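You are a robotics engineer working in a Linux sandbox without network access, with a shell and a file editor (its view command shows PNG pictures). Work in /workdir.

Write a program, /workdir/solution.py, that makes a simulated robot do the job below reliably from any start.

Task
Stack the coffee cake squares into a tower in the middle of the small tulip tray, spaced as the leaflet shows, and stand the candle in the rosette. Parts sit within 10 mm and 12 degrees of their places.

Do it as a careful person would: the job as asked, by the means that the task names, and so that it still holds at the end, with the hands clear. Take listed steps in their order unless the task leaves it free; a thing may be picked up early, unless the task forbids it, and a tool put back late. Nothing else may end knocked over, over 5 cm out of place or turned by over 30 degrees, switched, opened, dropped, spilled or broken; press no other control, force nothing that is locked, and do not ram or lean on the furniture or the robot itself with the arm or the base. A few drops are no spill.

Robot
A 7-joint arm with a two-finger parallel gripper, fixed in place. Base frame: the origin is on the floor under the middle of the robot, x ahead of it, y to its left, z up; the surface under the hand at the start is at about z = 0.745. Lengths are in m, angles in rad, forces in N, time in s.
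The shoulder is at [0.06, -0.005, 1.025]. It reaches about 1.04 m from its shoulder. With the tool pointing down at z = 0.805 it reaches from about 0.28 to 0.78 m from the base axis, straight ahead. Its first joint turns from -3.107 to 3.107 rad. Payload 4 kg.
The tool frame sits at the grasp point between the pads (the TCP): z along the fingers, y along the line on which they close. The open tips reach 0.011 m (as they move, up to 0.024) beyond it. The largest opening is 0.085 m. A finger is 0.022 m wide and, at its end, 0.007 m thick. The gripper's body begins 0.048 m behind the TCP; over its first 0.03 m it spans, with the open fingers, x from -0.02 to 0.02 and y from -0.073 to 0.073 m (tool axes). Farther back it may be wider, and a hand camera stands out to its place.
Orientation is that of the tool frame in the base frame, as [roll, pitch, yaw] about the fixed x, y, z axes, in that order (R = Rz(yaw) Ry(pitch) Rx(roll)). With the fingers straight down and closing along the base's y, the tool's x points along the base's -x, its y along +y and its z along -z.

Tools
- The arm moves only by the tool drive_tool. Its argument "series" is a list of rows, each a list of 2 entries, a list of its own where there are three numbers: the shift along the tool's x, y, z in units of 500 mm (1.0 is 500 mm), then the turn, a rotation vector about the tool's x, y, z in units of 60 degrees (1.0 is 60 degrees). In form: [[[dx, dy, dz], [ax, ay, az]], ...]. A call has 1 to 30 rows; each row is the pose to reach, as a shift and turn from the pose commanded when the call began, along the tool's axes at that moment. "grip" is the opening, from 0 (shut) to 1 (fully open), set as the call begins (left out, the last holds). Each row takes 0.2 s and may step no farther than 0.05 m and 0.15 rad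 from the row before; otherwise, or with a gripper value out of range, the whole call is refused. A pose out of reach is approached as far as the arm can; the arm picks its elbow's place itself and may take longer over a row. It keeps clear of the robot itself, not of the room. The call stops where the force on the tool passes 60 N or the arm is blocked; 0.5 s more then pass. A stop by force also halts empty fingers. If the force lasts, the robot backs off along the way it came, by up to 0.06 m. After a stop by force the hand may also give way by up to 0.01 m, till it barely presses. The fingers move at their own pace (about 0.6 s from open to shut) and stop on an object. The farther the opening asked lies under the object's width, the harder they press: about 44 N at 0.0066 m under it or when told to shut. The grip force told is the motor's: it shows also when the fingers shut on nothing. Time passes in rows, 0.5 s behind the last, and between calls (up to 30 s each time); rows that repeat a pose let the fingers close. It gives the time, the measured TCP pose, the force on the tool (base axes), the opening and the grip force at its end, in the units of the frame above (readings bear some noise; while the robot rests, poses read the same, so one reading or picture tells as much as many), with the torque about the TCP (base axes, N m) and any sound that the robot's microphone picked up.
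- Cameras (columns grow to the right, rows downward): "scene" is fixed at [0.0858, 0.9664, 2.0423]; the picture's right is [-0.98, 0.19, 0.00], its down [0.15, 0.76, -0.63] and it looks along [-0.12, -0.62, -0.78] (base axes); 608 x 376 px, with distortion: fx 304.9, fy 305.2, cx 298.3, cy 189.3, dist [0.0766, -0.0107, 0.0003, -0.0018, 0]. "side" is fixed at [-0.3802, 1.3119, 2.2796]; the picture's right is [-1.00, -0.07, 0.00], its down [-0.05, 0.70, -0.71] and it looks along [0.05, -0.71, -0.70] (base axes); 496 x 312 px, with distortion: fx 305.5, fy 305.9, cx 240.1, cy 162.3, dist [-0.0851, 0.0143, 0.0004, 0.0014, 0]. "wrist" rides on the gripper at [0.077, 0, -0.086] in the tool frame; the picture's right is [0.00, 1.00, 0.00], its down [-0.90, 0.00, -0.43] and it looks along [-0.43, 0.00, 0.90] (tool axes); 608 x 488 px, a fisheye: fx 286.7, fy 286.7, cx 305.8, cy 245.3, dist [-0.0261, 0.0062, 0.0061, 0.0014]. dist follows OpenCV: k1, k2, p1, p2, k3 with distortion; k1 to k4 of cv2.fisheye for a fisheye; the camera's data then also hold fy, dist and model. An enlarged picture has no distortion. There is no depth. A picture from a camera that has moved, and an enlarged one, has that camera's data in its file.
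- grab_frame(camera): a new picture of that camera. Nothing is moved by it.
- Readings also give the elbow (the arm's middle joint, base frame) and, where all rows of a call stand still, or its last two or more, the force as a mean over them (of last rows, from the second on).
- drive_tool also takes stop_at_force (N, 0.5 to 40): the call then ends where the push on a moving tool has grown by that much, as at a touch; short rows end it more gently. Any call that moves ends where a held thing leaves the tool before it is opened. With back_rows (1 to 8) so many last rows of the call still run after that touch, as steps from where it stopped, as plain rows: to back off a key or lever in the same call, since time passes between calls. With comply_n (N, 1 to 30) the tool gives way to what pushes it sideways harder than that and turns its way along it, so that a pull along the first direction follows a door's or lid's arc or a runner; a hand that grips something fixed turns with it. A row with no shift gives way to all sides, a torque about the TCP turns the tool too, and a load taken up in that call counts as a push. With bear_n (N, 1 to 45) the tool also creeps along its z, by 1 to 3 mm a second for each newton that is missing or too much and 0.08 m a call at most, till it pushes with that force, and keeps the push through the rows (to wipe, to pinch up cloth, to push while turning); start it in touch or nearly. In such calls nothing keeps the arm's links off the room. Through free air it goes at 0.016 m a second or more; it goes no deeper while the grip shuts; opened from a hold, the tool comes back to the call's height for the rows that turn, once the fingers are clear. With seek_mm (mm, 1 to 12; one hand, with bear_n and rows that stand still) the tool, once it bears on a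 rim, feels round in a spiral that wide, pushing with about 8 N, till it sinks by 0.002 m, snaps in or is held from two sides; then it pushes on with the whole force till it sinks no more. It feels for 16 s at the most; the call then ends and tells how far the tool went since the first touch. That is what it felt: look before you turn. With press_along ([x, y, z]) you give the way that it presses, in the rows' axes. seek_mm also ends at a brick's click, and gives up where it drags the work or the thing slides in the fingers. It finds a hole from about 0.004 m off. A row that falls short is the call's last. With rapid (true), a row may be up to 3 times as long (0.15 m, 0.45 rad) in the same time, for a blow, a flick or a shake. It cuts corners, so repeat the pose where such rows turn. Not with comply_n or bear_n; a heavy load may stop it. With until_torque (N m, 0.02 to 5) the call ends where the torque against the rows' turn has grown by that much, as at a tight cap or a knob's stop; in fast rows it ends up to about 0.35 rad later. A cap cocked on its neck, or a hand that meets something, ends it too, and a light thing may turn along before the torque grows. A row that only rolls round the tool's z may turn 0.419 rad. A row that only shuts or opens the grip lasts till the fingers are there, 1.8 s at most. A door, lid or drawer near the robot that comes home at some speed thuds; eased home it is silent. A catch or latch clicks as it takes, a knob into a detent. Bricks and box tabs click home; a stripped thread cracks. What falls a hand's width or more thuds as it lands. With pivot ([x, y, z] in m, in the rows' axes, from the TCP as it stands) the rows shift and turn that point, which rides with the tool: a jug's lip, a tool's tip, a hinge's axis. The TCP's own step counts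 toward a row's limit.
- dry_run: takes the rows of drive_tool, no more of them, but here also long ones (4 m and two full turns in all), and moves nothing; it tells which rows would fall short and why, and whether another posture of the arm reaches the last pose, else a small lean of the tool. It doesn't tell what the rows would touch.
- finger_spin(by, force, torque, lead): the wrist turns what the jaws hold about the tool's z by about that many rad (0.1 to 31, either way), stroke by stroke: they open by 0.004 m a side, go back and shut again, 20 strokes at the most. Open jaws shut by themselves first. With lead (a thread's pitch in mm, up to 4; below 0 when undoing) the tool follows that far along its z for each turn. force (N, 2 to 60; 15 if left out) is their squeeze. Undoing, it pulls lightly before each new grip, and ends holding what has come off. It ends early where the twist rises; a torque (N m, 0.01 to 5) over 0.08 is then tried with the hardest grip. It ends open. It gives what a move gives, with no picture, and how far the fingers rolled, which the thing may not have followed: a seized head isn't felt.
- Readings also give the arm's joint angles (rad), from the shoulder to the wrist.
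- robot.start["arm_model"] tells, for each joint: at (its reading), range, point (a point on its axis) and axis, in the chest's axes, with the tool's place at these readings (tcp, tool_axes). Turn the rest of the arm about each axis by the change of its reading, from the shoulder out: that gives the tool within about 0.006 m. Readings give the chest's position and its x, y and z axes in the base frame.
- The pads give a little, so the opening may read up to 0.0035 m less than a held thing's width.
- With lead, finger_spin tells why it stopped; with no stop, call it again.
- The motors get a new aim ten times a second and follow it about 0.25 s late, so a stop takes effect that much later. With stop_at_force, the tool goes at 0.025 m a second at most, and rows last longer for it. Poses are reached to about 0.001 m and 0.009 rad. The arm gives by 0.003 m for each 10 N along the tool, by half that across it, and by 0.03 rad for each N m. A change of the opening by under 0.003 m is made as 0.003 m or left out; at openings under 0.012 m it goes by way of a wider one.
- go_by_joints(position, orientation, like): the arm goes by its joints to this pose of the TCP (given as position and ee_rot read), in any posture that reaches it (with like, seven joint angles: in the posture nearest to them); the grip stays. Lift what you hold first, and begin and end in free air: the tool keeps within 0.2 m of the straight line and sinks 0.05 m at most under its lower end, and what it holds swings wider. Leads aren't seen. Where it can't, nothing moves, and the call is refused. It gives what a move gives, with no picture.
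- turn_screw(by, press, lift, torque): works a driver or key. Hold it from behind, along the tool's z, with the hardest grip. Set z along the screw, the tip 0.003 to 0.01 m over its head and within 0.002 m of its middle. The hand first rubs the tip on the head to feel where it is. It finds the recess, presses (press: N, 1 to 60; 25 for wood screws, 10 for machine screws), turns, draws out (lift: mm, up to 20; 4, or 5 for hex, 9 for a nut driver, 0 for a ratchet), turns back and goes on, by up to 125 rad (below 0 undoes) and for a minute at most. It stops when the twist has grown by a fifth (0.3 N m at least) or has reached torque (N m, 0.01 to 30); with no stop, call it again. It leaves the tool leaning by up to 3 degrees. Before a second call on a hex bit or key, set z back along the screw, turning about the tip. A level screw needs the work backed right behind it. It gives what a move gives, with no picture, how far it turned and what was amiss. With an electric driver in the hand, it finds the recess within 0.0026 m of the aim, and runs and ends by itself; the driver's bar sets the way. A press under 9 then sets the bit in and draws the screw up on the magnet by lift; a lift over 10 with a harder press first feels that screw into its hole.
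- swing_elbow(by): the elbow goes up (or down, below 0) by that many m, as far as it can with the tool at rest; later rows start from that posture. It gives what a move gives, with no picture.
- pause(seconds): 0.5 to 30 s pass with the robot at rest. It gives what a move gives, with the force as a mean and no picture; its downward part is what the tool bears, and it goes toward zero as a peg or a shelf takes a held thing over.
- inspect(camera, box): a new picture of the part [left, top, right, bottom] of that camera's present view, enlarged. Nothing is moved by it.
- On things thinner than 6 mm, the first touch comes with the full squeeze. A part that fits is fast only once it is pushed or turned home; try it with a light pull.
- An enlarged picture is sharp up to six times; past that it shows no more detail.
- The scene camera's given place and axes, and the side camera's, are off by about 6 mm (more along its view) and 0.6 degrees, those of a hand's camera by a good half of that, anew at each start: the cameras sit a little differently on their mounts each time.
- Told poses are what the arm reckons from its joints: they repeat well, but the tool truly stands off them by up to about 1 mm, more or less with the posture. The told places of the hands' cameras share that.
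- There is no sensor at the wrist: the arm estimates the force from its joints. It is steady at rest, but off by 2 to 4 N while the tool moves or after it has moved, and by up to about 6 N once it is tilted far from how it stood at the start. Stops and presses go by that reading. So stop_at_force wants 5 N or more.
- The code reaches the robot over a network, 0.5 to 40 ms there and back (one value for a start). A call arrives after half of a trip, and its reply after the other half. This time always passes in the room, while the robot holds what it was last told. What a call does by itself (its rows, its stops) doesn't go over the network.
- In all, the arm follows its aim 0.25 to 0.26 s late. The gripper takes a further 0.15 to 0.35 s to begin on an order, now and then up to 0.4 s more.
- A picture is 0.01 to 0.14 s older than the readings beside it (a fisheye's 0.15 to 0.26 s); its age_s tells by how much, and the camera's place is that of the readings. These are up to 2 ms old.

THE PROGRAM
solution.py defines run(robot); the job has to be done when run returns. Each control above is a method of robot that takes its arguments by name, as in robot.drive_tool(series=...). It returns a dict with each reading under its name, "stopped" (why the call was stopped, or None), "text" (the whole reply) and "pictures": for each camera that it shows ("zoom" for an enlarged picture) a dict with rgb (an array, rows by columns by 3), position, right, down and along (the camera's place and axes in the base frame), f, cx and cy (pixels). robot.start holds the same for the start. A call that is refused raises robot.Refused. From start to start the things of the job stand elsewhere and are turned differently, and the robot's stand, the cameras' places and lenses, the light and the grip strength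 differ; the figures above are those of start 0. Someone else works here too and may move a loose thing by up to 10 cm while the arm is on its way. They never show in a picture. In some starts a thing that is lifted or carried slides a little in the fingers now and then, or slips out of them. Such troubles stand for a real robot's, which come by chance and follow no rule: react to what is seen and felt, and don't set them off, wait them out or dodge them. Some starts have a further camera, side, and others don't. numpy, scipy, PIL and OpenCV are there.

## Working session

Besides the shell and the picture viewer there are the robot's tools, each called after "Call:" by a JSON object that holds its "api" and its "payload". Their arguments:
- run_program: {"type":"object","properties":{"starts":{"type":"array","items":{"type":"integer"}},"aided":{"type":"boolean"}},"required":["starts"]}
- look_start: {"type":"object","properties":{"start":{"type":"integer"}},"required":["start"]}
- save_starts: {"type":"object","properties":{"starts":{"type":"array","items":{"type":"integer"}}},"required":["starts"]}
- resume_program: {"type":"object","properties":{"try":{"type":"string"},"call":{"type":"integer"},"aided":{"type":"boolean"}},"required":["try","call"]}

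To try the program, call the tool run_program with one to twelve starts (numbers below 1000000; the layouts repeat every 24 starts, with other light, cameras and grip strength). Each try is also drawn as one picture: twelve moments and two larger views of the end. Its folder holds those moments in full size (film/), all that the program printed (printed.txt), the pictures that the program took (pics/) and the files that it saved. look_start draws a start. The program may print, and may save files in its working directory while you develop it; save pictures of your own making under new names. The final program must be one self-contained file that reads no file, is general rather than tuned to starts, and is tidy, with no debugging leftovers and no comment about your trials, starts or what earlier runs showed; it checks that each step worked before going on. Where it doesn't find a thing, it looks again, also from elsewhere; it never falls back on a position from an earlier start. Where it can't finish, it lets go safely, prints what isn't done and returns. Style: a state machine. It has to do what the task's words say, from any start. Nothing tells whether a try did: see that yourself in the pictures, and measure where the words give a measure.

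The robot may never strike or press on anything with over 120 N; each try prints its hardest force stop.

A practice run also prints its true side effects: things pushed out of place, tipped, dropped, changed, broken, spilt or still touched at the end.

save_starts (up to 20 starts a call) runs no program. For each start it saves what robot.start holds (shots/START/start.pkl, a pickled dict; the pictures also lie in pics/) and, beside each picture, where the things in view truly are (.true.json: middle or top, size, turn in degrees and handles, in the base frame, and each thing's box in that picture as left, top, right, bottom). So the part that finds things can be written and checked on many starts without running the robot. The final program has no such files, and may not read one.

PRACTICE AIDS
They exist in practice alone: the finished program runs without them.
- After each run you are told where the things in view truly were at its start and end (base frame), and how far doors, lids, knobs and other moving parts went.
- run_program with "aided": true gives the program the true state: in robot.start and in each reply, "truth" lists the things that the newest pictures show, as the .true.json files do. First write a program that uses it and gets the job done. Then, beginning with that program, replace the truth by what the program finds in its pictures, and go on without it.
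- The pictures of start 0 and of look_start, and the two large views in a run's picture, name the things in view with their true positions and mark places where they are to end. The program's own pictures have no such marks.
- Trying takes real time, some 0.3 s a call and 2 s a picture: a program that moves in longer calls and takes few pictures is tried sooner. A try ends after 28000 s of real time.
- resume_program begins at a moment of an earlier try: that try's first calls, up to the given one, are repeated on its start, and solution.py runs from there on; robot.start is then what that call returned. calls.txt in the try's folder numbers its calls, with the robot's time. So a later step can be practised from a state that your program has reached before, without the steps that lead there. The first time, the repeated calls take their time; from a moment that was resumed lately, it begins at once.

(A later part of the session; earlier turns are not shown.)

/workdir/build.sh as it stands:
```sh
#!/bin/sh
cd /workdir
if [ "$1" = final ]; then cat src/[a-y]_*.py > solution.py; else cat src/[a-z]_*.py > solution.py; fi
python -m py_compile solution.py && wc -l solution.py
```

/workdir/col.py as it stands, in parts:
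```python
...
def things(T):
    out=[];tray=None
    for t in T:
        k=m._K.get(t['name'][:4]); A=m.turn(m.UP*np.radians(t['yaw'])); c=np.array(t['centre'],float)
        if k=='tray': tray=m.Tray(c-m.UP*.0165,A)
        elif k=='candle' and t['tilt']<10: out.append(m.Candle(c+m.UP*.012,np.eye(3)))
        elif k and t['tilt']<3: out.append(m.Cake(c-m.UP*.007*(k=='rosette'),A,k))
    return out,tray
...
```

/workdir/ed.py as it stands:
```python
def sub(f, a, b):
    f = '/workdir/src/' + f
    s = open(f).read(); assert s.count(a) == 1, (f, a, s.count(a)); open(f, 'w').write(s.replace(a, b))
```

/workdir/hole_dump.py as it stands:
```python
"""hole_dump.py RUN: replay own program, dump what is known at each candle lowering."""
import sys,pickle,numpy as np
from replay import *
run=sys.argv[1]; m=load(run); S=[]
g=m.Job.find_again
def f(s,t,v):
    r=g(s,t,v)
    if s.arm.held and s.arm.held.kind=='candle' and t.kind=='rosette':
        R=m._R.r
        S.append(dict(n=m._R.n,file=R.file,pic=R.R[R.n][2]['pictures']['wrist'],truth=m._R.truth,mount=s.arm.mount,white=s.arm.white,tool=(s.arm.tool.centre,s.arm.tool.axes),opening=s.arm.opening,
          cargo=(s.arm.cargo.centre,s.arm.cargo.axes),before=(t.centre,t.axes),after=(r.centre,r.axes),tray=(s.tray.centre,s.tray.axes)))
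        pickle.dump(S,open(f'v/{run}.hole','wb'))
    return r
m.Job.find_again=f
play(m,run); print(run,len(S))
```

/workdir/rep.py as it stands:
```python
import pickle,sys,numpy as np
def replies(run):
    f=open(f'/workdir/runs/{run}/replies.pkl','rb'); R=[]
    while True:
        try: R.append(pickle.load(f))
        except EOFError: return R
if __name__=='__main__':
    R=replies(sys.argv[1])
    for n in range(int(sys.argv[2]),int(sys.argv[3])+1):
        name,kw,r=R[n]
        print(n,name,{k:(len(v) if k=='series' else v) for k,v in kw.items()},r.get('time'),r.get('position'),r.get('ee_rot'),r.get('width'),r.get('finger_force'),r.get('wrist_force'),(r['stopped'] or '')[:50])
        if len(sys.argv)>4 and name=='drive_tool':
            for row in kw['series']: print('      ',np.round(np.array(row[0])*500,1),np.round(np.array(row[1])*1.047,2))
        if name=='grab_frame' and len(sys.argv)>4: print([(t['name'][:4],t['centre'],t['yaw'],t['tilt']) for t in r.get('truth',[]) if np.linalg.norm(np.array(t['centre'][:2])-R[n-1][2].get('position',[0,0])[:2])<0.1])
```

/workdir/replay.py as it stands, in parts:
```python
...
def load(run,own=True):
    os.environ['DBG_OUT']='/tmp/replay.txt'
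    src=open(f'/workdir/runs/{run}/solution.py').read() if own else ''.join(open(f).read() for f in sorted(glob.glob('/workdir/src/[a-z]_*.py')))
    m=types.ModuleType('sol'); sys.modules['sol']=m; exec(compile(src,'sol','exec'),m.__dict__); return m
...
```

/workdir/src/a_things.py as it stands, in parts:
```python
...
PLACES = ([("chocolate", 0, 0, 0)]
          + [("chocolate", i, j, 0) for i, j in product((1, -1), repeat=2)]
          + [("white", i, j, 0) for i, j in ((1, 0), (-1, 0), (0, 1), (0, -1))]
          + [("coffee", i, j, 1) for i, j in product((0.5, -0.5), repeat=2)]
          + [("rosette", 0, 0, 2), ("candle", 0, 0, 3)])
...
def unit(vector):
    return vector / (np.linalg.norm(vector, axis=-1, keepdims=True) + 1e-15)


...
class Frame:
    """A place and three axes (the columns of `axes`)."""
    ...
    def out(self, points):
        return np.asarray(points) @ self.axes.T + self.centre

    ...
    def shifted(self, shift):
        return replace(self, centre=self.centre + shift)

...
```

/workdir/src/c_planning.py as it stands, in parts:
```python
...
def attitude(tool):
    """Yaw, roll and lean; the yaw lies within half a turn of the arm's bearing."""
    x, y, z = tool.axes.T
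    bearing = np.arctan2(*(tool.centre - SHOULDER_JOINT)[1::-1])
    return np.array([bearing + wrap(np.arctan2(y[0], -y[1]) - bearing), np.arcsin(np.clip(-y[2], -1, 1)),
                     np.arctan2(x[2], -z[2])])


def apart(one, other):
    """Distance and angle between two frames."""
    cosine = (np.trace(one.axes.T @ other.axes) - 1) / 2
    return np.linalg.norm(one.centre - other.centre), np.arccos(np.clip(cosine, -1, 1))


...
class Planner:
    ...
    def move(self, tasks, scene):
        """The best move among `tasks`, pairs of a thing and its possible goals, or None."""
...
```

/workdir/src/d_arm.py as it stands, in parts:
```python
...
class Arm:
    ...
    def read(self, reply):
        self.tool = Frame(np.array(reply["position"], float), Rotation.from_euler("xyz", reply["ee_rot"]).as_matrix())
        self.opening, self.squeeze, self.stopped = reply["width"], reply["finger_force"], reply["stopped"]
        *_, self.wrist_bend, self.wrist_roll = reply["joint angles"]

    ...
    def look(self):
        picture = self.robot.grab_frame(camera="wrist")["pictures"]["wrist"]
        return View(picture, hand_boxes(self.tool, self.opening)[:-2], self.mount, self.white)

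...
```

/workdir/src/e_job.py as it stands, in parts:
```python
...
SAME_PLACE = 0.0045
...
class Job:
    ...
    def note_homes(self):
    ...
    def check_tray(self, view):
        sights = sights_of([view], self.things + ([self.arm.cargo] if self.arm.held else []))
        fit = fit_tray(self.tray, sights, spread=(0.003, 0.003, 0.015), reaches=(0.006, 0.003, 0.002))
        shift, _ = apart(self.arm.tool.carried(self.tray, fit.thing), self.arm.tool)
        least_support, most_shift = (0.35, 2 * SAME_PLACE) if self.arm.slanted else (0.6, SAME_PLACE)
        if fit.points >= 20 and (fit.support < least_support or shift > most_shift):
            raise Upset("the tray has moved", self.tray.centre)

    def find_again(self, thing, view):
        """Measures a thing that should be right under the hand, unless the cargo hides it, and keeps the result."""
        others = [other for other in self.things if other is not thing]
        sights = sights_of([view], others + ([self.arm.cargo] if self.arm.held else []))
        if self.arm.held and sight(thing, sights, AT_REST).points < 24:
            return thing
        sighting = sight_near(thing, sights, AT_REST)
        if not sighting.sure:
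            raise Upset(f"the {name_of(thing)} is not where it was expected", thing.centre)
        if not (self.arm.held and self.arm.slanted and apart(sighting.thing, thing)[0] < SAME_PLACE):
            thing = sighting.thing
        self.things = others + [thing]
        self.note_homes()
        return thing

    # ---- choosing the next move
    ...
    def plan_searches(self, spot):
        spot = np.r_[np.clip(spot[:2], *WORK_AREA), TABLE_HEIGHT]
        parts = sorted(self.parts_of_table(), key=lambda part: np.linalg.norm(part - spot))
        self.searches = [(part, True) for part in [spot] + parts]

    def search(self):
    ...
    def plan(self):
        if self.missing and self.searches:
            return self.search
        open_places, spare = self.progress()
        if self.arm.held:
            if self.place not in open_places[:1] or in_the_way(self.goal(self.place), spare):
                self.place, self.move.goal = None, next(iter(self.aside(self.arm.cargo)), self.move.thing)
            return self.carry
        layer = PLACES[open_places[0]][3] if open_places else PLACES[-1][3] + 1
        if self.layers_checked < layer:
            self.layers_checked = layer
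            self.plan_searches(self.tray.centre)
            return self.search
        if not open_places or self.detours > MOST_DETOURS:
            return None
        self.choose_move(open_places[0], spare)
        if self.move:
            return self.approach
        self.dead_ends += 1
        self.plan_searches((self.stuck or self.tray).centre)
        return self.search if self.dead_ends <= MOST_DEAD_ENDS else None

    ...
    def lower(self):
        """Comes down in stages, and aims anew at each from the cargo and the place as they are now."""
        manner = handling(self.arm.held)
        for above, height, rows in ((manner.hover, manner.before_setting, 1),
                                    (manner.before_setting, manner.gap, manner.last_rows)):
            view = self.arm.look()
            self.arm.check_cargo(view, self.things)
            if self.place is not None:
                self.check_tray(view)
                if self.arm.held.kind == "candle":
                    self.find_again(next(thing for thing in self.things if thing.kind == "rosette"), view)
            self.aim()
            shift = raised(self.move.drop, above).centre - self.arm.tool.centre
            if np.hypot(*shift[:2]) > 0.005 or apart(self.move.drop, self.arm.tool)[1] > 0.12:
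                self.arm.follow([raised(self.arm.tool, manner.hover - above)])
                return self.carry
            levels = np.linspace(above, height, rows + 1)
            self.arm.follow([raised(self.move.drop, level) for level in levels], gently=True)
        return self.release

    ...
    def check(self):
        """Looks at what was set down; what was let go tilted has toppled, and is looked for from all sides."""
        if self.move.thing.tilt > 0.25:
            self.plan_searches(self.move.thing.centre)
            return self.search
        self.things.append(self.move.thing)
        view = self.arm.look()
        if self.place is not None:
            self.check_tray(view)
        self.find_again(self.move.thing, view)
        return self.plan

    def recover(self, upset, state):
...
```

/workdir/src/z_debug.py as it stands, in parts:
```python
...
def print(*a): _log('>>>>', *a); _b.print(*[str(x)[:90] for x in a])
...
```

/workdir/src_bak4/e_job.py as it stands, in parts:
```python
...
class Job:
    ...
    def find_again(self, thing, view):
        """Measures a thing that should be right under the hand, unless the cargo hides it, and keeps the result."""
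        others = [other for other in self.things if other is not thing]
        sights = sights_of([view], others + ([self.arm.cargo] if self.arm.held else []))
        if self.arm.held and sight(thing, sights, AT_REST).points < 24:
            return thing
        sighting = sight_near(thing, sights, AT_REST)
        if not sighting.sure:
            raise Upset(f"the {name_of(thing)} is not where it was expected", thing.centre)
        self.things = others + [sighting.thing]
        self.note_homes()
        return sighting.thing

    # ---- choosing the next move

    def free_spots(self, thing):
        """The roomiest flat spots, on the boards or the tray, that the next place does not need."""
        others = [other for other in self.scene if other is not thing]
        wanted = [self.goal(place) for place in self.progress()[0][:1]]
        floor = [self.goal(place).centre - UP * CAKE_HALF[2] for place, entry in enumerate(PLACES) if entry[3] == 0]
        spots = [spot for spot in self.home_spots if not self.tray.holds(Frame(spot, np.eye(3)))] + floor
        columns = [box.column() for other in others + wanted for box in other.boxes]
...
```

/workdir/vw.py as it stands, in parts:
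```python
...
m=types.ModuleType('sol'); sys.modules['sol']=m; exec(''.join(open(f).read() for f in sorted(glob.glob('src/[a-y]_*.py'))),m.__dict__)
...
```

```bash
cd /workdir && cat > t16.py <<'E'
import glob,re,numpy as np
from rep import replies
np.set_printoptions(precision=1,suppress=True,linewidth=200)
rows=[]
for d in sorted(glob.glob('runs/0[234]*')):
    run=d[5:]
    try: t=open(d+'/out.txt').read(); R=replies(run)
    except Exception: continue
    if 'MOVE 14 14' not in t or run<'026': continue
    t=t[t.index('MOVE 14 14'):]
    x=re.search(r'\[(\d+) \d+s\] lower\n',t)
    if not x: continue
    G=[i for i in range(int(x[1]),len(R)) if R[i][0]=='grab_frame'][:3]
    if len(G)<3: continue
    T=[{q['name'][:4]:q for q in R[g][2].get('truth') or []} for g in G]
    if not all('rose' in q and 'birt' in q for q in T[1:]): continue
    cam=np.array(R[G[1]][2]['pictures']['wrist']['position']); ro=np.array(T[1]['rose']['centre'])
    w=(cam-ro)*[1,1,0]; w/=np.linalg.norm(w); A=np.array([w,np.cross([0,0,1],w)])
    e=R[G[1]+1][2]; p0=R[G[1]-1][2]; c=np.array(T[1]['birt']['centre'])+np.array(e['position'])-p0['position']
    lean=np.arccos(abs(np.cos(e['ee_rot'][0])*np.cos(e['ee_rot'][1])))
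    if lean>.6 or c[2]>0.912: continue
    rows.append(np.r_[A@(c-ro),A@(np.array(T[2]['rose']['centre'])-ro)]*1e3)
    print('%-15s'%run,'candle-rosette',rows[-1][:2],'tilt',T[1]['birt']['tilt'],'rosette moved',rows[-1][2:],'z %.4f'%c[2],'F',np.array(e['wrist_force'])-p0['wrist_force'],'STOP' if e['stopped'] else '')
print(len(rows),np.mean(rows,0),np.std(rows,0))
E
python t16.py
```

```text
026_start11     candle-rosette [ 0.3 -1.2] tilt 1 rosette moved [-1.9 -1.2] z 0.8955 F [-2.7  1.   4.7] 
026_start14     candle-rosette [0.6 0.5] tilt 0 rosette moved [0. 0.] z 0.8966 F [-0.7 -0.5  2.4] 
026_start7      candle-rosette [ 1.7 -0.6] tilt 1 rosette moved [1.  0.1] z 0.8971 F [ 1.2 -1.   0.1] 
026_start8      candle-rosette [ 2.3 -0. ] tilt 1 rosette moved [ 0.9 -0.4] z 0.8963 F [-1.4  0.8 -0.2] 
026_start9      candle-rosette [ 1.  -0.2] tilt 1 rosette moved [0. 0.] z 0.8963 F [-1.3 -0.3  0.4] 
027_start13     candle-rosette [1.5 0.3] tilt 0 rosette moved [-1.6  1.2] z 0.8971 F [0.3 0.5 1.8] 
027_start16     candle-rosette [ 0.8 -0.4] tilt 0 rosette moved [ 0.6 -0.8] z 0.8961 F [-0.7  0.3  0.6] 
027_start17     candle-rosette [-0.8  1.4] tilt 1 rosette moved [0. 0.] z 0.8964 F [-1.  -0.8  0.5] STOP
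027_start18     candle-rosette [-0.4 -0.1] tilt 1 rosette moved [0. 0.] z 0.8968 F [-0.4 -1.6  2.4] 
027_start19     candle-rosette [1.  0.1] tilt 1 rosette moved [0. 0.] z 0.8970 F [0.6 1.7 0.5] 
032_start1011   candle-rosette [2.2 0.2] tilt 1 rosette moved [2.  0.3] z 0.9002 F [-0.3  0.7 -2.4] 
032_start1026   candle-rosette [0.9 1. ] tilt 1 rosette moved [1.  0.1] z 0.9002 F [1.8 0.3 1. ] 
032_start1041   candle-rosette [1.9 0.2] tilt 1 rosette moved [ 0.8 -0.6] z 0.8987 F [0.7 0.7 0.4] 
032_start20     candle-rosette [ 2.1 -0.9] tilt 1 rosette moved [ 0.9 -0.4] z 0.8984 F [-0.8  2.7 -2.5] 
033_start2000   candle-rosette [2.4 0.5] tilt 1 rosette moved [ 0.9 -0.5] z 0.9097 F [ 0.3  1.9 -1.4] STOP
033_start2003   candle-rosette [0.6 0.4] tilt 1 rosette moved [0. 0.] z 0.8986 F [-1.3  0.  -2.3] 
033_start2100   candle-rosette [ 0.4 -1. ] tilt 0 rosette moved [0. 0.] z 0.8988 F [-0.7  0.6  1.5] 
033_start2200   candle-rosette [-0.7 -0. ] tilt 1 rosette moved [0. 0.] z 0.8981 F [ 0.1 -1.5  0.4] 
034_start22     candle-rosette [ 1.3 -1. ] tilt 1 rosette moved [0. 0.] z 0.8984 F [-1.1 -1.4  1.9] 
034_start23     candle-rosette [2.7 1.2] tilt 0 rosette moved [1.2 0.7] z 0.9009 F [ 0.4 -0.3 -1.4] 
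035_start21     candle-rosette [0.1 0.2] tilt 1 rosette moved [0. 0.] z 0.8982 F [0.6 0.4 0.2] 
035_start3000   candle-rosette [ 0.6 -0.3] tilt 0 rosette moved [0. 0.] z 0.8981 F [ 0.9 -0.6 -0.7] 
035_start3002   candle-rosette [1.  1.1] tilt 1 rosette moved [0. 0.] z 0.8992 F [-0.4 -0.9  0.5] 
036_start3100   candle-rosette [-131.1  164.2] tilt 92 rosette moved [-0.7 -0.7] z 0.7473 F [1.5 0.8 1.9] 
036_start3101   candle-rosette [-13.6 205.4] tilt 121 rosette moved [ 0.7 -0.7] z 0.7651 F [0.1 0.2 2.8] 
037_start3100   candle-rosette [-144.7  185.7] tilt 92 rosette moved [0. 0.] z 0.7840 F [-0.8  0.2 -0.4] 
038_start3003   candle-rosette [1.  0.5] tilt 1 rosette moved [0. 0.] z 0.8991 F [-0.7 -0.6 -0.5] 
038_start3100   candle-rosette [-143.6  182.8] tilt 92 rosette moved [0. 0.] z 0.7843 F [ 0.4  0.7 -0.6] 
038_start3101   candle-rosette [  48.5 -146.8] tilt 121 rosette moved [1.  0.1] z 0.7640 F [ 1.4 -0.5 -1.4] 
039_start2102   candle-rosette [315.3  44.8] tilt 121 rosette moved [0. 0.] z 0.7838 F [-0.7 -1.1  1. ] 
039_start3001   candle-rosette [1.  1.4] tilt 2 rosette moved [-0.8  0.6] z 0.8997 F [ 0.1 -0.6  0.1] 
039_start3101   candle-rosette [-32.8 249.2] tilt 92 rosette moved [-0.7 -0.7] z 0.7482 F [-0.7 -1.6  2.1] 
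040_start113    candle-rosette [-0.5 -1.3] tilt 0 rosette moved [0. 0.] z 0.8979 F [-0.5 -1.1 -0.1] 
040_start114    candle-rosette [ 2.4 -0.8] tilt 1 rosette moved [ 2.  -0.4] z 0.9076 F [-0.3  0.6 -0.9] STOP
040_start115    candle-rosette [-1.  -0.7] tilt 1 rosette moved [-0.9  0.5] z 0.8983 F [1.6 0.3 0.4] 
040_start116    candle-rosette [ 1.2 -0.1] tilt 1 rosette moved [1.4 0.3] z 0.9084 F [ 1.6 -2.7 -2.3] STOP
041_start114    candle-rosette [ 3.2 -0.4] tilt 3 rosette moved [1.2 0.8] z 0.9075 F [-1.2  0.8  0.9] STOP
041_start116    candle-rosette [ 0.4 -0.2] tilt 1 rosette moved [0. 0.] z 0.8989 F [ 1.2 -1.3 -0.9] 
041_start117    candle-rosette [0.6 1. ] tilt 1 rosette moved [0. 0.] z 0.9013 F [-1.   0.1  0.3] 
041_start118    candle-rosette [0.8 2. ] tilt 2 rosette moved [0. 0.] z 0.8991 F [ 0.4  0.3 -0.8] 
041_start119    candle-rosette [1.9 0.8] tilt 1 rosette moved [0.9 1.1] z 0.9005 F [ 0.7  0.4 -0.6] 
041_start120    candle-rosette [0.6 0.5] tilt 0 rosette moved [0. 0.] z 0.8999 F [ 1.7 -0.3  1.1] 
041_start121    candle-rosette [-0.5  0.3] tilt 1 rosette moved [0. 0.] z 0.8980 F [-0.4 -1.   2.7] 
041_start122    candle-rosette [0.4 1.1] tilt 1 rosette moved [0.5 0.9] z 0.8987 F [-1.1  0.6  0.8] 
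44 [-1.5 20.2  0.2  0. ] [60.6 68.2  0.8  0.5]
```

```bash
cd /workdir && ls -d runs/041* | xargs -n1 basename | OMP_NUM_THREADS=1 OPENBLAS_NUM_THREADS=1 timeout 500 xargs -P 2 -n1 python hole_dump.py 2>&1 | grep '^041' ; cat > t17.py <<'E'
import glob,pickle,numpy as np
from vw import m
from rep import replies
rows=[]
for f in sorted(glob.glob('v/*.hole')):
    S=pickle.load(open(f,'rb'))
    if len(S)<2: continue
    a,b=S[:2]; tool=m.Frame(*b['tool'])
    if abs(m.attitude(tool)[2])>.6 or tool.centre[2]>.96: continue
    T={t['name'][:4]:t for t in b['truth']}; tr=np.array(T['rose']['centre']); tc=np.array(T['birt']['centre'])
    w=m.unit(tool.axes[:,0]*[1,1,0]); A=np.array([w,np.cross(m.UP,w)])
    top=lambda x:m.Frame(*x).out(m.UP*.018)
    ce=A@(m.Frame(*b['cargo']).out(m.UP*-.012)-tc)
    rows.append([A@(top(x)-tr)-ce for x in (a['before'],a['after'],b['after'])]); print('%-14s'%f[2:-5],np.ravel(rows[-1])*1e3)
R=np.array(rows)*1e3
np.set_printoptions(precision=2)
for w in ([1,0,0],[0,1,0],[0,0,1],[.5,0,.5],[.25,.25,.5],[.44,.22,.34],[.33,.33,.34],[.5,.5,0]):
    X=np.einsum('k,nkd->nd',w,R); print(w,'mean',X.mean(0),'sd',X.std(0),'max',np.abs(X).max(0))
E
python t17.py
```

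```text
041_start116 2
041_start114 4
041_start117 2
041_start118 2
041_start120 2
041_start119 2
041_start122 2
041_start121 2
032_start1011  [ 0.4 -0.5  1.4 -0.6  1.8 -0.5]
032_start1026  [-1.2  0.2  0.3  0.4  0.5  0.5]
032_start1041  [-0.4  0.2  1.6  0.5  1.7  0.5]
032_start20    [-0.6 -0.5  0.5 -1.   1.1 -0.7]
033_start2000  [-1.1  0.4  0.9  0.2  1.2  0.1]
033_start2003  [-1.5  0.1 -0.4  0.6  0.2  0.4]
033_start2100  [-0.4  0.1  0.2 -0.9  0.5 -0.9]
034_start112   [-2.7 -0.4 -0.7  0.  -0.3  0.1]
034_start22    [-1.5  0.1  0.5 -0.4  0.8 -0.3]
034_start23    [-0.8  1.1  0.4  0.9  1.7  1.3]
035_start21    [-2.7 -0.5 -1.  -0.1 -0.8 -0.1]
035_start3000  [-2.4 -0.3 -0.7 -0.4  0.1 -0.4]
035_start3002  [-1.5  1.1 -0.3  1.6  0.3  1.2]
038_start3003  [-1.8  0.2 -0.5  0.4 -0.2  0.3]
039_start3001  [-1.9  0.4 -0.   0.7  0.6  0.8]
040_start113   [-3.3 -0.8 -1.8 -0.8 -0.8 -1.2]
040_start114   [-0.2 -0.7  0.7 -1.   1.9 -0.8]
040_start115   [-2.2 -1.  -1.1 -0.9 -0.4 -0.8]
040_start116   [-1.4 -1.2  0.5 -0.1  1.2 -0.3]
041_start114   [ 0.4 -0.5  1.7 -0.8  2.4 -0.4]
041_start116   [-2.1 -1.1  0.   0.2 -0.1 -0. ]
041_start117   [-0.8  0.3  0.3  0.8  1.1  1. ]
041_start118   [-1.3  1.3 -0.1  1.3  0.2  1.2]
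041_start119   [0.2 0.7 1.3 0.6 1.6 0.7]
041_start120   [-0.9  0.6  0.3 -0.1  0.3  0.3]
041_start121   [-2.   0.6 -0.6  0.3 -0.9  0.1]
041_start122   [-1.2  0.4  0.2  0.3  0.6  0.5]
[1, 0, 0] mean [-1.3  0. ] sd [0.95 0.67] max [3.33 1.27]
[0, 1, 0] mean [0.13 0.07] sd [0.82 0.71] max [1.77 1.61]
[0, 0, 1] mean [0.6 0.1] sd [0.88 0.67] max [2.43 1.31]
[0.5, 0, 0.5] mean [-0.35  0.05] sd [0.89 0.64] max [2.06 1.22]
[0.25, 0.25, 0.5] mean [0.01 0.07] sd [0.85 0.65] max [1.74 1.29]
[0.44, 0.22, 0.34] mean [-0.34  0.05] sd [0.87 0.64] max [2.12 1.25]
[0.33, 0.33, 0.34] mean [-0.18  0.06] sd [0.85 0.64] max [1.95 1.31]
[0.5, 0.5, 0] mean [-0.58  0.04] sd [0.86 0.64] max [2.55 1.34]
```

```bash
cd /workdir && python - <<'E'
from ed import sub
sub('e_job.py', '''        if not (self.arm.held and self.arm.slanted and apart(sighting.thing, thing)[0] < SAME_PLACE):
            thing = sighting.thing
        self.things = others + [thing]
        self.note_homes()
        return thing
''', '''        self.things = others + [sighting.thing]
        self.note_homes()
        return sighting.thing

    def check_rosette(self, view):
        """Unless the rosette has moved, this one picture counts for less than the earlier ones from all sides."""
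        rosette = next(thing for thing in self.things if thing.kind == "rosette")
        seen = self.find_again(rosette, view)
        shift = seen.centre - rosette.centre
        if np.hypot(*shift[:2]) < SAME_PLACE:
            self.things[self.things.index(seen)] = rosette if self.arm.slanted else rosette.shifted(shift / 3)
''')
sub('e_job.py', '''                    self.find_again(next(thing for thing in self.things if thing.kind == "rosette"), view)
''', '''                    self.check_rosette(view)
''')
sub('e_job.py', '''        """Looks at what was set down; what was let go tilted has toppled, and is looked for from all sides."""
        if self.move.thing.tilt > 0.25:
            self.plan_searches(self.move.thing.centre)
            return self.search
        self.things.append(self.move.thing)
        view = self.arm.look()
        if self.place is not None:
            self.check_tray(view)
        self.find_again(self.move.thing, view)
        return self.plan
''', '''        """Looks at what was set down: from all sides if it was let go tilted or is the candle, which may lean."""
        thing = self.move.thing
        if thing.tilt < 0.25:
            self.things.append(thing)
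        if thing.tilt >= 0.25 or thing.kind == "candle":
            self.plan_searches(thing.centre)
            return self.search
        view = self.arm.look()
        if self.place is not None:
            self.check_tray(view)
        self.find_again(thing, view)
        return self.plan
''')
E
grep -n "layers_checked" src/e_job.py
```

```text
48:        self.layers_checked = 0
324:        if self.layers_checked < layer:
325:            self.layers_checked = layer
395:            self.layers_checked = min(self.layers_checked, PLACES[self.place][3])
```

```bash
cd /workdir && python - <<'E'
from ed import sub
sub('e_job.py', '''        layer = PLACES[open_places[0]][3] if open_places else PLACES[-1][3] + 1
''', '''        layer = PLACES[open_places[0] if open_places else -1][3]
''')
E
./build.sh; awk 'length>120{print FILENAME": "FNR}' src/[a-y]_*.py; python simplan.py 0 6 2>&1 | tail -4
```

```text
1739 solution.py
{np.int64(0): 2, np.int64(1): 3, np.int64(3): 1}
```

Call:
{"api": "run_program", "payload": {"starts": [114,119,123,124,125,126,2105,2106], "aided": true}}

```text
start 114: the program ran to its end; ended at 661 s after 476 calls; force stops 0; side effects: none; picture: runs/042_start114/film.png
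truly, at the start (base frame, m): small tulip tray middle [0.58, 0.04, 0.761], turned -90.0 degrees; chocolate-topped cake square middle [0.655, -0.184, 0.773], turned -88.0 degrees; white-iced cake square middle [0.497, -0.281, 0.773], turned 156.0 degrees; white-iced cake square middle [0.654, 0.264, 0.773], turned -91.0 degrees; white-iced cake square middle [0.495, -0.184, 0.773], turned -83.0 degrees; chocolate-topped cake square middle [0.575, -0.266, 0.773], turned -84.0 degrees; chocolate-topped cake square middle [0.735, -0.184, 0.773], turned -85.0 degrees; white-iced cake square middle [0.494, 0.266, 0.773], turned -92.0 degrees; chocolate-topped cake square middle [0.574, 0.347, 0.773], turned -91.0 degrees; chocolate-topped cake square middle [0.655, -0.266, 0.773], turned -88.0 degrees; coffee-iced cake square middle [0.574, 0.265, 0.773], turned -97.0 degrees; coffee-iced cake square middle [0.494, 0.348, 0.773], turned -90.0 degrees; coffee-iced cake square middle [0.734, 0.346, 0.773], turned -94.0 degrees; coffee-iced cake square middle [0.575, -0.184, 0.773], turned -85.0 degrees; rosette cake square middle [0.654, 0.346, 0.78], turned -97.0 degrees; birthday candle middle [0.735, -0.266, 0.798], turned -90.0 degrees
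truly, at the end (base frame, m): small tulip tray middle [0.58, 0.04, 0.761], turned -90.0 degrees; chocolate-topped cake square middle [0.515, 0.105, 0.767], turned -90.0 degrees; white-iced cake square middle [0.579, -0.025, 0.767], turned 180.0 degrees; white-iced cake square middle [0.58, 0.106, 0.767], turned -90.0 degrees; white-iced cake square middle [0.645, 0.038, 0.767], turned 0.0 degrees; chocolate-topped cake square middle [0.58, 0.041, 0.767], turned -90.0 degrees; chocolate-topped cake square middle [0.514, -0.023, 0.767], turned -179.0 degrees; white-iced cake square middle [0.514, 0.04, 0.767], turned 0.0 degrees; chocolate-topped cake square middle [0.643, -0.024, 0.767], turned -90.0 degrees; chocolate-topped cake square middle [0.644, 0.104, 0.767], turned 0.0 degrees; coffee-iced cake square middle [0.547, 0.008, 0.803], turned -90.0 degrees; coffee-iced cake square middle [0.613, 0.07, 0.803], turned 0.0 degrees; coffee-iced cake square middle [0.548, 0.075, 0.803], turned 90.0 degrees; coffee-iced cake square middle [0.61, 0.008, 0.803], turned -90.0 degrees; rosette cake square middle [0.58, 0.041, 0.846], turned -90.0 degrees; birthday candle middle [0.577, 0.04, 0.896], turned 154.0 degrees
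approach: the chocolate square is not where it was expected
Done: the tower stands and the candle is in the rosette.

start 119: the program ran to its end; ended at 619 s after 472 calls; force stops 0; side effects: none; picture: runs/042_start119/film.png
truly, at the start (base frame, m): small tulip tray middle [0.594, 0.04, 0.761], turned -90.0 degrees; chocolate-topped cake square middle [0.655, -0.184, 0.773], turned -88.0 degrees; white-iced cake square middle [0.495, -0.266, 0.773], turned -94.0 degrees; white-iced cake square middle [0.655, 0.264, 0.773], turned -91.0 degrees; white-iced cake square middle [0.495, -0.184, 0.773], turned -83.0 degrees; chocolate-topped cake square middle [0.575, -0.266, 0.773], turned -84.0 degrees; chocolate-topped cake square middle [0.735, -0.184, 0.773], turned -85.0 degrees; white-iced cake square middle [0.495, 0.264, 0.773], turned -91.0 degrees; chocolate-topped cake square middle [0.575, 0.346, 0.773], turned -90.0 degrees; chocolate-topped cake square middle [0.655, -0.266, 0.773], turned -88.0 degrees; coffee-iced cake square middle [0.575, 0.264, 0.773], turned -96.0 degrees; coffee-iced cake square middle [0.471, 0.343, 0.773], turned 97.0 degrees; coffee-iced cake square middle [0.735, 0.346, 0.773], turned -93.0 degrees; coffee-iced cake square middle [0.575, -0.184, 0.773], turned -85.0 degrees; rosette cake square middle [0.655, 0.346, 0.78], turned -96.0 degrees; birthday candle middle [0.735, -0.266, 0.798], turned -90.0 degrees
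truly, at the end (base frame, m): small tulip tray middle [0.594, 0.04, 0.761], turned -90.0 degrees; chocolate-topped cake square middle [0.594, 0.041, 0.767], turned -89.0 degrees; white-iced cake square middle [0.593, 0.107, 0.767], turned -90.0 degrees; white-iced cake square middle [0.594, -0.026, 0.767], turned -90.0 degrees; white-iced cake square middle [0.66, 0.038, 0.767], turned 0.0 degrees; chocolate-topped cake square middle [0.53, -0.024, 0.767], turned -90.0 degrees; chocolate-topped cake square middle [0.53, 0.104, 0.767], turned 0.0 degrees; white-iced cake square middle [0.529, 0.038, 0.767], turned 1.0 degrees; chocolate-topped cake square middle [0.657, 0.105, 0.767], turned -89.0 degrees; chocolate-topped cake square middle [0.659, -0.024, 0.767], turned -90.0 degrees; coffee-iced cake square middle [0.626, 0.07, 0.803], turned 1.0 degrees; coffee-iced cake square middle [0.562, 0.008, 0.803], turned 90.0 degrees; coffee-iced cake square middle [0.56, 0.071, 0.803], turned 0.0 degrees; coffee-iced cake square middle [0.626, 0.008, 0.803], turned -89.0 degrees; rosette cake square middle [0.594, 0.04, 0.846], turned -90.0 degrees; birthday candle middle [0.591, 0.04, 0.896], turned 167.0 degrees
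Done: the tower stands and the candle is in the rosette.

start 123: the program ran to its end; ended at 645 s after 484 calls; force stops 0; side effects: none; picture: runs/042_start123/film.png
truly, at the start (base frame, m): small tulip tray middle [0.576, 0.036, 0.761], turned -87.0 degrees; chocolate-topped cake square middle [0.652, -0.191, 0.773], turned -88.0 degrees; white-iced cake square middle [0.492, -0.273, 0.773], turned -94.0 degrees; white-iced cake square middle [0.649, 0.263, 0.773], turned -93.0 degrees; white-iced cake square middle [0.492, -0.191, 0.773], turned -83.0 degrees; chocolate-topped cake square middle [0.572, -0.273, 0.773], turned -84.0 degrees; chocolate-topped cake square middle [0.732, -0.191, 0.773], turned -85.0 degrees; white-iced cake square middle [0.489, 0.269, 0.773], turned -94.0 degrees; chocolate-topped cake square middle [0.572, 0.348, 0.773], turned -92.0 degrees; chocolate-topped cake square middle [0.652, -0.273, 0.773], turned -88.0 degrees; coffee-iced cake square middle [0.569, 0.266, 0.773], turned -99.0 degrees; coffee-iced cake square middle [0.492, 0.351, 0.773], turned -92.0 degrees; coffee-iced cake square middle [0.732, 0.341, 0.773], turned -96.0 degrees; coffee-iced cake square middle [0.572, -0.191, 0.773], turned -85.0 degrees; rosette cake square middle [0.652, 0.345, 0.78], turned -98.0 degrees; birthday candle middle [0.732, -0.273, 0.798], turned -90.0 degrees
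truly, at the end (base frame, m): small tulip tray middle [0.576, 0.036, 0.761], turned -87.0 degrees; chocolate-topped cake square middle [0.575, 0.037, 0.767], turned -87.0 degrees; white-iced cake square middle [0.572, 0.102, 0.767], turned -87.0 degrees; white-iced cake square middle [0.578, -0.03, 0.767], turned -87.0 degrees; white-iced cake square middle [0.642, 0.038, 0.767], turned 3.0 degrees; chocolate-topped cake square middle [0.515, -0.032, 0.767], turned -87.0 degrees; chocolate-topped cake square middle [0.507, 0.097, 0.767], turned -177.0 degrees; white-iced cake square middle [0.51, 0.031, 0.767], turned 3.0 degrees; chocolate-topped cake square middle [0.635, 0.103, 0.767], turned -87.0 degrees; chocolate-topped cake square middle [0.643, -0.025, 0.767], turned -87.0 degrees; coffee-iced cake square middle [0.545, 0.002, 0.803], turned -87.0 degrees; coffee-iced cake square middle [0.606, 0.068, 0.803], turned 3.0 degrees; coffee-iced cake square middle [0.541, 0.068, 0.803], turned 93.0 degrees; coffee-iced cake square middle [0.609, 0.005, 0.803], turned -87.0 degrees; rosette cake square middle [0.576, 0.036, 0.846], turned -87.0 degrees; birthday candle middle [0.573, 0.035, 0.896], turned 153.0 degrees
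Done: the tower stands and the candle is in the rosette.

start 124: the program ran to its end; ended at 657 s after 485 calls; force stops 0; side effects: none; picture: runs/042_start124/film.png
truly, at the start (base frame, m): small tulip tray middle [0.578, -0.061, 0.761], turned -88.0 degrees; chocolate-topped cake square middle [0.655, -0.284, 0.773], turned -88.0 degrees; white-iced cake square middle [0.495, -0.366, 0.773], turned -94.0 degrees; white-iced cake square middle [0.655, 0.164, 0.773], turned -91.0 degrees; white-iced cake square middle [0.495, -0.284, 0.773], turned -83.0 degrees; chocolate-topped cake square middle [0.575, -0.366, 0.773], turned -84.0 degrees; chocolate-topped cake square middle [0.735, -0.284, 0.773], turned -85.0 degrees; white-iced cake square middle [0.495, 0.164, 0.773], turned -91.0 degrees; chocolate-topped cake square middle [0.575, 0.246, 0.773], turned -90.0 degrees; chocolate-topped cake square middle [0.655, -0.366, 0.773], turned -88.0 degrees; coffee-iced cake square middle [0.575, 0.164, 0.773], turned -96.0 degrees; coffee-iced cake square middle [0.495, 0.246, 0.773], turned -89.0 degrees; coffee-iced cake square middle [0.735, 0.246, 0.773], turned -93.0 degrees; coffee-iced cake square middle [0.575, -0.284, 0.773], turned -85.0 degrees; rosette cake square middle [0.648, 0.268, 0.78], turned 157.0 degrees; birthday candle middle [0.735, -0.366, 0.798], turned -90.0 degrees
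truly, at the end (base frame, m): small tulip tray middle [0.578, -0.061, 0.761], turned -88.0 degrees; chocolate-topped cake square middle [0.644, -0.123, 0.767], turned -89.0 degrees; white-iced cake square middle [0.643, -0.059, 0.767], turned -178.0 degrees; white-iced cake square middle [0.579, -0.126, 0.767], turned -88.0 degrees; white-iced cake square middle [0.511, -0.062, 0.767], turned -178.0 degrees; chocolate-topped cake square middle [0.515, -0.127, 0.767], turned -89.0 degrees; chocolate-topped cake square middle [0.511, 0.002, 0.767], turned -179.0 degrees; white-iced cake square middle [0.576, 0.005, 0.767], turned -89.0 degrees; chocolate-topped cake square middle [0.577, -0.06, 0.767], turned -89.0 degrees; chocolate-topped cake square middle [0.641, 0.005, 0.767], turned -88.0 degrees; coffee-iced cake square middle [0.61, -0.091, 0.803], turned -88.0 degrees; coffee-iced cake square middle [0.546, -0.093, 0.803], turned -89.0 degrees; coffee-iced cake square middle [0.545, -0.027, 0.803], turned -88.0 degrees; coffee-iced cake square middle [0.608, -0.028, 0.803], turned -178.0 degrees; rosette cake square middle [0.578, -0.061, 0.846], turned 92.0 degrees; birthday candle middle [0.58, -0.058, 0.896], turned 123.0 degrees
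approach: the white square is not where it was expected
Done: the tower stands and the candle is in the rosette.

start 125: the program ran to its end; ended at 636 s after 471 calls; force stops 0; side effects: none; picture: runs/042_start125/film.png
truly, at the start (base frame, m): small tulip tray middle [0.581, -0.06, 0.761], turned -93.0 degrees; chocolate-topped cake square middle [0.653, -0.296, 0.773], turned -92.0 degrees; white-iced cake square middle [0.488, -0.367, 0.773], turned -97.0 degrees; white-iced cake square middle [0.655, 0.164, 0.773], turned -91.0 degrees; white-iced cake square middle [0.493, -0.285, 0.773], turned -87.0 degrees; chocolate-topped cake square middle [0.568, -0.372, 0.773], turned -88.0 degrees; chocolate-topped cake square middle [0.733, -0.301, 0.773], turned -89.0 degrees; white-iced cake square middle [0.495, 0.164, 0.773], turned -91.0 degrees; chocolate-topped cake square middle [0.579, 0.23, 0.773], turned 89.0 degrees; chocolate-topped cake square middle [0.648, -0.377, 0.773], turned -91.0 degrees; coffee-iced cake square middle [0.575, 0.164, 0.773], turned -96.0 degrees; coffee-iced cake square middle [0.495, 0.246, 0.773], turned -89.0 degrees; coffee-iced cake square middle [0.735, 0.246, 0.773], turned -93.0 degrees; coffee-iced cake square middle [0.573, -0.29, 0.773], turned -88.0 degrees; rosette cake square middle [0.655, 0.246, 0.78], turned -96.0 degrees; birthday candle middle [0.728, -0.382, 0.798], turned -94.0 degrees
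truly, at the end (base frame, m): small tulip tray middle [0.581, -0.06, 0.761], turned -93.0 degrees; chocolate-topped cake square middle [0.579, -0.06, 0.767], turned -93.0 degrees; white-iced cake square middle [0.515, -0.057, 0.767], turned -93.0 degrees; white-iced cake square middle [0.583, 0.005, 0.767], turned -92.0 degrees; white-iced cake square middle [0.647, -0.063, 0.767], turned 177.0 degrees; chocolate-topped cake square middle [0.518, 0.007, 0.767], turned -93.0 degrees; chocolate-topped cake square middle [0.641, -0.128, 0.767], turned -93.0 degrees; white-iced cake square middle [0.576, -0.127, 0.767], turned -93.0 degrees; chocolate-topped cake square middle [0.512, -0.121, 0.767], turned -3.0 degrees; chocolate-topped cake square middle [0.647, 0.0, 0.767], turned -93.0 degrees; coffee-iced cake square middle [0.549, -0.027, 0.803], turned -93.0 degrees; coffee-iced cake square middle [0.613, -0.03, 0.803], turned -93.0 degrees; coffee-iced cake square middle [0.611, -0.096, 0.803], turned -92.0 degrees; coffee-iced cake square middle [0.547, -0.089, 0.803], turned 178.0 degrees; rosette cake square middle [0.579, -0.061, 0.846], turned -92.0 degrees; birthday candle middle [0.582, -0.061, 0.896], turned 178.0 degrees
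Done: the tower stands and the candle is in the rosette.

start 126: the program ran to its end; ended at 622 s after 476 calls; force stops 0; side effects: none; picture: runs/042_start126/film.png
truly, at the start (base frame, m): small tulip tray middle [0.586, -0.061, 0.761], turned -90.0 degrees; chocolate-topped cake square middle [0.655, -0.284, 0.773], turned -88.0 degrees; white-iced cake square middle [0.495, -0.366, 0.773], turned -94.0 degrees; white-iced cake square middle [0.655, 0.164, 0.773], turned -91.0 degrees; white-iced cake square middle [0.495, -0.284, 0.773], turned -83.0 degrees; chocolate-topped cake square middle [0.575, -0.366, 0.773], turned -84.0 degrees; chocolate-topped cake square middle [0.735, -0.284, 0.773], turned -85.0 degrees; white-iced cake square middle [0.495, 0.164, 0.773], turned -91.0 degrees; chocolate-topped cake square middle [0.575, 0.246, 0.773], turned -90.0 degrees; chocolate-topped cake square middle [0.655, -0.366, 0.773], turned -88.0 degrees; coffee-iced cake square middle [0.575, 0.164, 0.773], turned -96.0 degrees; coffee-iced cake square middle [0.495, 0.246, 0.773], turned -89.0 degrees; coffee-iced cake square middle [0.735, 0.246, 0.773], turned -93.0 degrees; coffee-iced cake square middle [0.575, -0.284, 0.773], turned -85.0 degrees; rosette cake square middle [0.655, 0.246, 0.78], turned -96.0 degrees; birthday candle middle [0.735, -0.366, 0.798], turned -90.0 degrees
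truly, at the end (base frame, m): small tulip tray middle [0.586, -0.061, 0.761], turned -90.0 degrees; chocolate-topped cake square middle [0.648, -0.125, 0.767], turned -91.0 degrees; white-iced cake square middle [0.652, -0.06, 0.767], turned 180.0 degrees; white-iced cake square middle [0.583, -0.126, 0.767], turned -90.0 degrees; white-iced cake square middle [0.521, -0.06, 0.767], turned -90.0 degrees; chocolate-topped cake square middle [0.52, -0.124, 0.767], turned -91.0 degrees; chocolate-topped cake square middle [0.521, 0.005, 0.767], turned 180.0 degrees; white-iced cake square middle [0.585, 0.006, 0.767], turned -90.0 degrees; chocolate-topped cake square middle [0.585, -0.061, 0.767], turned -91.0 degrees; chocolate-topped cake square middle [0.649, 0.002, 0.767], turned -91.0 degrees; coffee-iced cake square middle [0.616, -0.093, 0.803], turned -90.0 degrees; coffee-iced cake square middle [0.553, -0.092, 0.803], turned -90.0 degrees; coffee-iced cake square middle [0.554, -0.026, 0.803], turned -90.0 degrees; coffee-iced cake square middle [0.618, -0.028, 0.803], turned 180.0 degrees; rosette cake square middle [0.586, -0.059, 0.846], turned -90.0 degrees; birthday candle middle [0.583, -0.057, 0.896], turned 24.0 degrees
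Done: the tower stands and the candle is in the rosette.

start 2105: the program ran to its end; ended at 629 s after 462 calls; force stops 0; side effects: none; picture: runs/042_start2105/film.png
truly, at the start (base frame, m): small tulip tray middle [0.584, 0.027, 0.761], turned -88.0 degrees; chocolate-topped cake square middle [0.647, -0.195, 0.773], turned -88.0 degrees; white-iced cake square middle [0.488, -0.278, 0.773], turned -93.0 degrees; white-iced cake square middle [0.653, 0.27, 0.773], turned -88.0 degrees; white-iced cake square middle [0.487, -0.196, 0.773], turned -83.0 degrees; chocolate-topped cake square middle [0.568, -0.278, 0.773], turned -84.0 degrees; chocolate-topped cake square middle [0.727, -0.195, 0.773], turned -85.0 degrees; white-iced cake square middle [0.493, 0.262, 0.773], turned -89.0 degrees; chocolate-topped cake square middle [0.569, 0.348, 0.773], turned -87.0 degrees; chocolate-topped cake square middle [0.648, -0.277, 0.773], turned -87.0 degrees; coffee-iced cake square middle [0.573, 0.266, 0.773], turned -93.0 degrees; coffee-iced cake square middle [0.489, 0.344, 0.773], turned -86.0 degrees; coffee-iced cake square middle [0.729, 0.355, 0.773], turned -90.0 degrees; coffee-iced cake square middle [0.567, -0.196, 0.773], turned -84.0 degrees; rosette cake square middle [0.649, 0.352, 0.78], turned -93.0 degrees; birthday candle middle [0.728, -0.277, 0.798], turned -90.0 degrees
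truly, at the end (base frame, m): small tulip tray middle [0.584, 0.027, 0.761], turned -88.0 degrees; chocolate-topped cake square middle [0.583, 0.028, 0.767], turned -88.0 degrees; white-iced cake square middle [0.581, 0.093, 0.767], turned -87.0 degrees; white-iced cake square middle [0.585, -0.038, 0.767], turned -88.0 degrees; white-iced cake square middle [0.518, 0.024, 0.767], turned 2.0 degrees; chocolate-topped cake square middle [0.644, 0.095, 0.767], turned -88.0 degrees; chocolate-topped cake square middle [0.517, 0.089, 0.767], turned 2.0 degrees; white-iced cake square middle [0.651, 0.028, 0.767], turned 2.0 degrees; chocolate-topped cake square middle [0.522, -0.038, 0.767], turned -88.0 degrees; chocolate-topped cake square middle [0.649, -0.034, 0.767], turned -88.0 degrees; coffee-iced cake square middle [0.553, -0.006, 0.803], turned -88.0 degrees; coffee-iced cake square middle [0.615, 0.059, 0.803], turned 3.0 degrees; coffee-iced cake square middle [0.549, 0.061, 0.803], turned 92.0 degrees; coffee-iced cake square middle [0.616, -0.004, 0.803], turned -88.0 degrees; rosette cake square middle [0.583, 0.027, 0.846], turned -88.0 degrees; birthday candle middle [0.586, 0.027, 0.896], turned 156.0 degrees
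carry: the candle slipped out of the fingers
Done: the tower stands and the candle is in the rosette.

start 2106: the program ran to its end; ended at 677 s after 497 calls; force stops 0; side effects: none; picture: runs/042_start2106/film.png
truly, at the start (base frame, m): small tulip tray middle [0.58, 0.04, 0.761], turned -90.0 degrees; chocolate-topped cake square middle [0.655, -0.184, 0.773], turned -88.0 degrees; white-iced cake square middle [0.497, -0.281, 0.773], turned 156.0 degrees; white-iced cake square middle [0.654, 0.264, 0.773], turned -91.0 degrees; white-iced cake square middle [0.495, -0.184, 0.773], turned -83.0 degrees; chocolate-topped cake square middle [0.575, -0.266, 0.773], turned -84.0 degrees; chocolate-topped cake square middle [0.735, -0.184, 0.773], turned -85.0 degrees; white-iced cake square middle [0.494, 0.266, 0.773], turned -92.0 degrees; chocolate-topped cake square middle [0.574, 0.347, 0.773], turned -91.0 degrees; chocolate-topped cake square middle [0.655, -0.266, 0.773], turned -88.0 degrees; coffee-iced cake square middle [0.574, 0.265, 0.773], turned -97.0 degrees; coffee-iced cake square middle [0.494, 0.348, 0.773], turned -90.0 degrees; coffee-iced cake square middle [0.734, 0.346, 0.773], turned -94.0 degrees; coffee-iced cake square middle [0.575, -0.184, 0.773], turned -85.0 degrees; rosette cake square middle [0.654, 0.346, 0.78], turned -97.0 degrees; birthday candle middle [0.735, -0.266, 0.798], turned -90.0 degrees
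truly, at the end (base frame, m): small tulip tray middle [0.58, 0.04, 0.761], turned -90.0 degrees; chocolate-topped cake square middle [0.579, 0.04, 0.767], turned -90.0 degrees; white-iced cake square middle [0.578, -0.026, 0.767], turned 180.0 degrees; white-iced cake square middle [0.579, 0.105, 0.767], turned -90.0 degrees; white-iced cake square middle [0.642, 0.04, 0.767], turned -90.0 degrees; chocolate-topped cake square middle [0.514, -0.024, 0.767], turned -90.0 degrees; chocolate-topped cake square middle [0.515, 0.104, 0.767], turned 0.0 degrees; white-iced cake square middle [0.514, 0.038, 0.767], turned -1.0 degrees; chocolate-topped cake square middle [0.642, 0.104, 0.767], turned -91.0 degrees; chocolate-topped cake square middle [0.642, -0.024, 0.767], turned -91.0 degrees; coffee-iced cake square middle [0.545, 0.007, 0.803], turned -90.0 degrees; coffee-iced cake square middle [0.613, 0.07, 0.803], turned -1.0 degrees; coffee-iced cake square middle [0.546, 0.074, 0.803], turned 91.0 degrees; coffee-iced cake square middle [0.61, 0.008, 0.803], turned -90.0 degrees; rosette cake square middle [0.578, 0.038, 0.846], turned -91.0 degrees; birthday candle middle [0.579, 0.04, 0.897], turned -152.0 degrees
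carry: the candle slipped out of the fingers
Done: the tower stands and the candle is in the rosette.
```

```bash
cd /workdir; python t16.py | grep '^042'; for r in 2105 2106; do awk '/FAULT/{f=1} f' runs/042_start$r/out.txt | cut -c1-170 | grep -v '^      \(choc\|whit\|coff\)' | head -40; done; cp -r src src_bak5
```

```text
042_start114    candle-rosette [-0.2 -0.1] tilt 1 rosette moved [1. 1.] z 0.9006 F [ 2.2  0.3 -0.2] 
042_start119    candle-rosette [-0.3  1.6] tilt 2 rosette moved [0.3 1. ] z 0.9014 F [1.3 0.5 1.4] 
042_start123    candle-rosette [-1.  -0.2] tilt 1 rosette moved [0. 1.] z 0.9006 F [-1.3  0.2  1.6] 
042_start124    candle-rosette [1.2 0.9] tilt 0 rosette moved [0. 0.] z 0.8981 F [-0.5 -0.6  0.2] 
042_start125    candle-rosette [-1.1 -0.9] tilt 2 rosette moved [-1.4 -0.3] z 0.8989 F [ 1.8  0.6 -0.1] 
042_start126    candle-rosette [-1.7 -0. ] tilt 1 rosette moved [-0.9  0.4] z 0.8995 F [ 0.7 -0.7 -0.6] 
FAULT drop at [0.5866, 0.0259, 0.9902]
     !! call 445 drive_tool the held thing left the tool [] 0.008 0.0 [-1.7, -0.3, 0.0]
     fingers True 0.008 0.0
     last evidence c0.91 s0.87 n54
>>>> carry: the candle slipped out of the fingers
[449 602s] search [586.6  25.9 745. ]
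   tray tray [585  27 745] y2 t0 err [0.7 0.1 0.5] y0 (true tilt 0)
      roset [583  27 835] y2 t0 err [ 0.  -0.1 -3.7] y0 (true tilt 0)
      candl [588  27 909] y5 t7 err [ 0.6 -0.4  1.4] y29 (true tilt 6)
   missing {}
[457 620s] wind_up
>>>> Done: the tower stands and the candle is in the rosette.
calls 459 time 629.4 real 598
FAULT drop at [0.6458, -0.0875, 0.9577]
     !! call 442 drive_tool the held thing left the tool [] 0.0078 0.0 [1.5, -1.1, -0.4]
     fingers True 0.0078 0.1
     last evidence c0.00 s0.21 n29
>>>> carry: the candle slipped out of the fingers
[446 590s] search [645.8 -87.5 745. ]
   tray tray [580  39 745] y-0 t0 err [-0.3 -1.   0.4] y-0 (true tilt 0)
      roset [578  41 836] y-1 t0 err [-0.9  1.3 -2.8] y0 (true tilt 0)
      candl [642 -98 766] y-0 t70 err [-0.6 -0.4 -2.6] y-12 (true tilt 69)
   missing {}
MOVE 14 14 ('candl [642 -98 766] y-0 t70 err [-0.6 -0.4 -2.6] y-12 (true tilt 69)', 'grasp', [1.58, -0.0, 0.3], 0.034, 'drop', [1.6, -0.0, -0.93], np.float64(0.93))
[456 608s] approach
     seen candl [642 -97 767] y0 t70 err [-1.   0.1 -1.5] y-12 (true tilt 69) c0.91 s0.94 n52
     seen candl [642 -96 767] y1 t70 err [-0.9  0.8 -1.7] y-11 (true tilt 69) c0.91 s0.93 n52
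     seen candl [643 -96 768] y1 t70 err [-0.6  0.8 -1.4] y-11 (true tilt 69) c0.90 s0.95 n43
[465 626s] grip
     fingers True 0.01 22.9
[471 634s] carry
[472 637s] lower
     held candl [578  42 979] y-0 t2 err [-0.3  0.1 -1. ] y-28 (true tilt 2) in hand [-18.8  -0.7  10.9] c0.90 s1.00 n20 0.01 22.8
     tray c0.00 s0.64 n70 [ 2.1  5.5 -3.1]
     seen roset [579  42 836] y-1 t1 err [-0.3  1.9 -2.7] y0 (true tilt 0) c0.92 s0.93 n54
     held candl [579  41 930] y-0 t1 err [-0.5  0.6 -1.2] y-28 (true tilt 3) in hand [-18.6  -0.4  10.3] c0.90 s0.90 n20 0.01 23.0
     tray c0.00 s0.56 n65 [ 2.2 -0.3 -3.5]
     seen roset [578  42 836] y-0 t1 err [-0.5  2.2 -3.1] y1 (true tilt 0) c0.92 s0.76 n52
[478 646s] release
     fingers True 0.0241 0.0
[483 652s] check
[483 652s] search [578.3  41.  745. ]
   tray tray [580  40 745] y-0 t0 err [-0.  -0.1  0.4] y-0 (true tilt 0)
      candl [579  41 908] y-0 t4 err [-0.4 -0.2 -1.2] y-28 (true tilt 4)
      roset [578  37 835] y-1 t0 err [ 0.3 -0.6 -4.1] y0 (true tilt 0)
   missing {}
[493 670s] wind_up
>>>> Done: the tower stands and the candle is in the rosette.
calls 494 time 677.0 real 639
```

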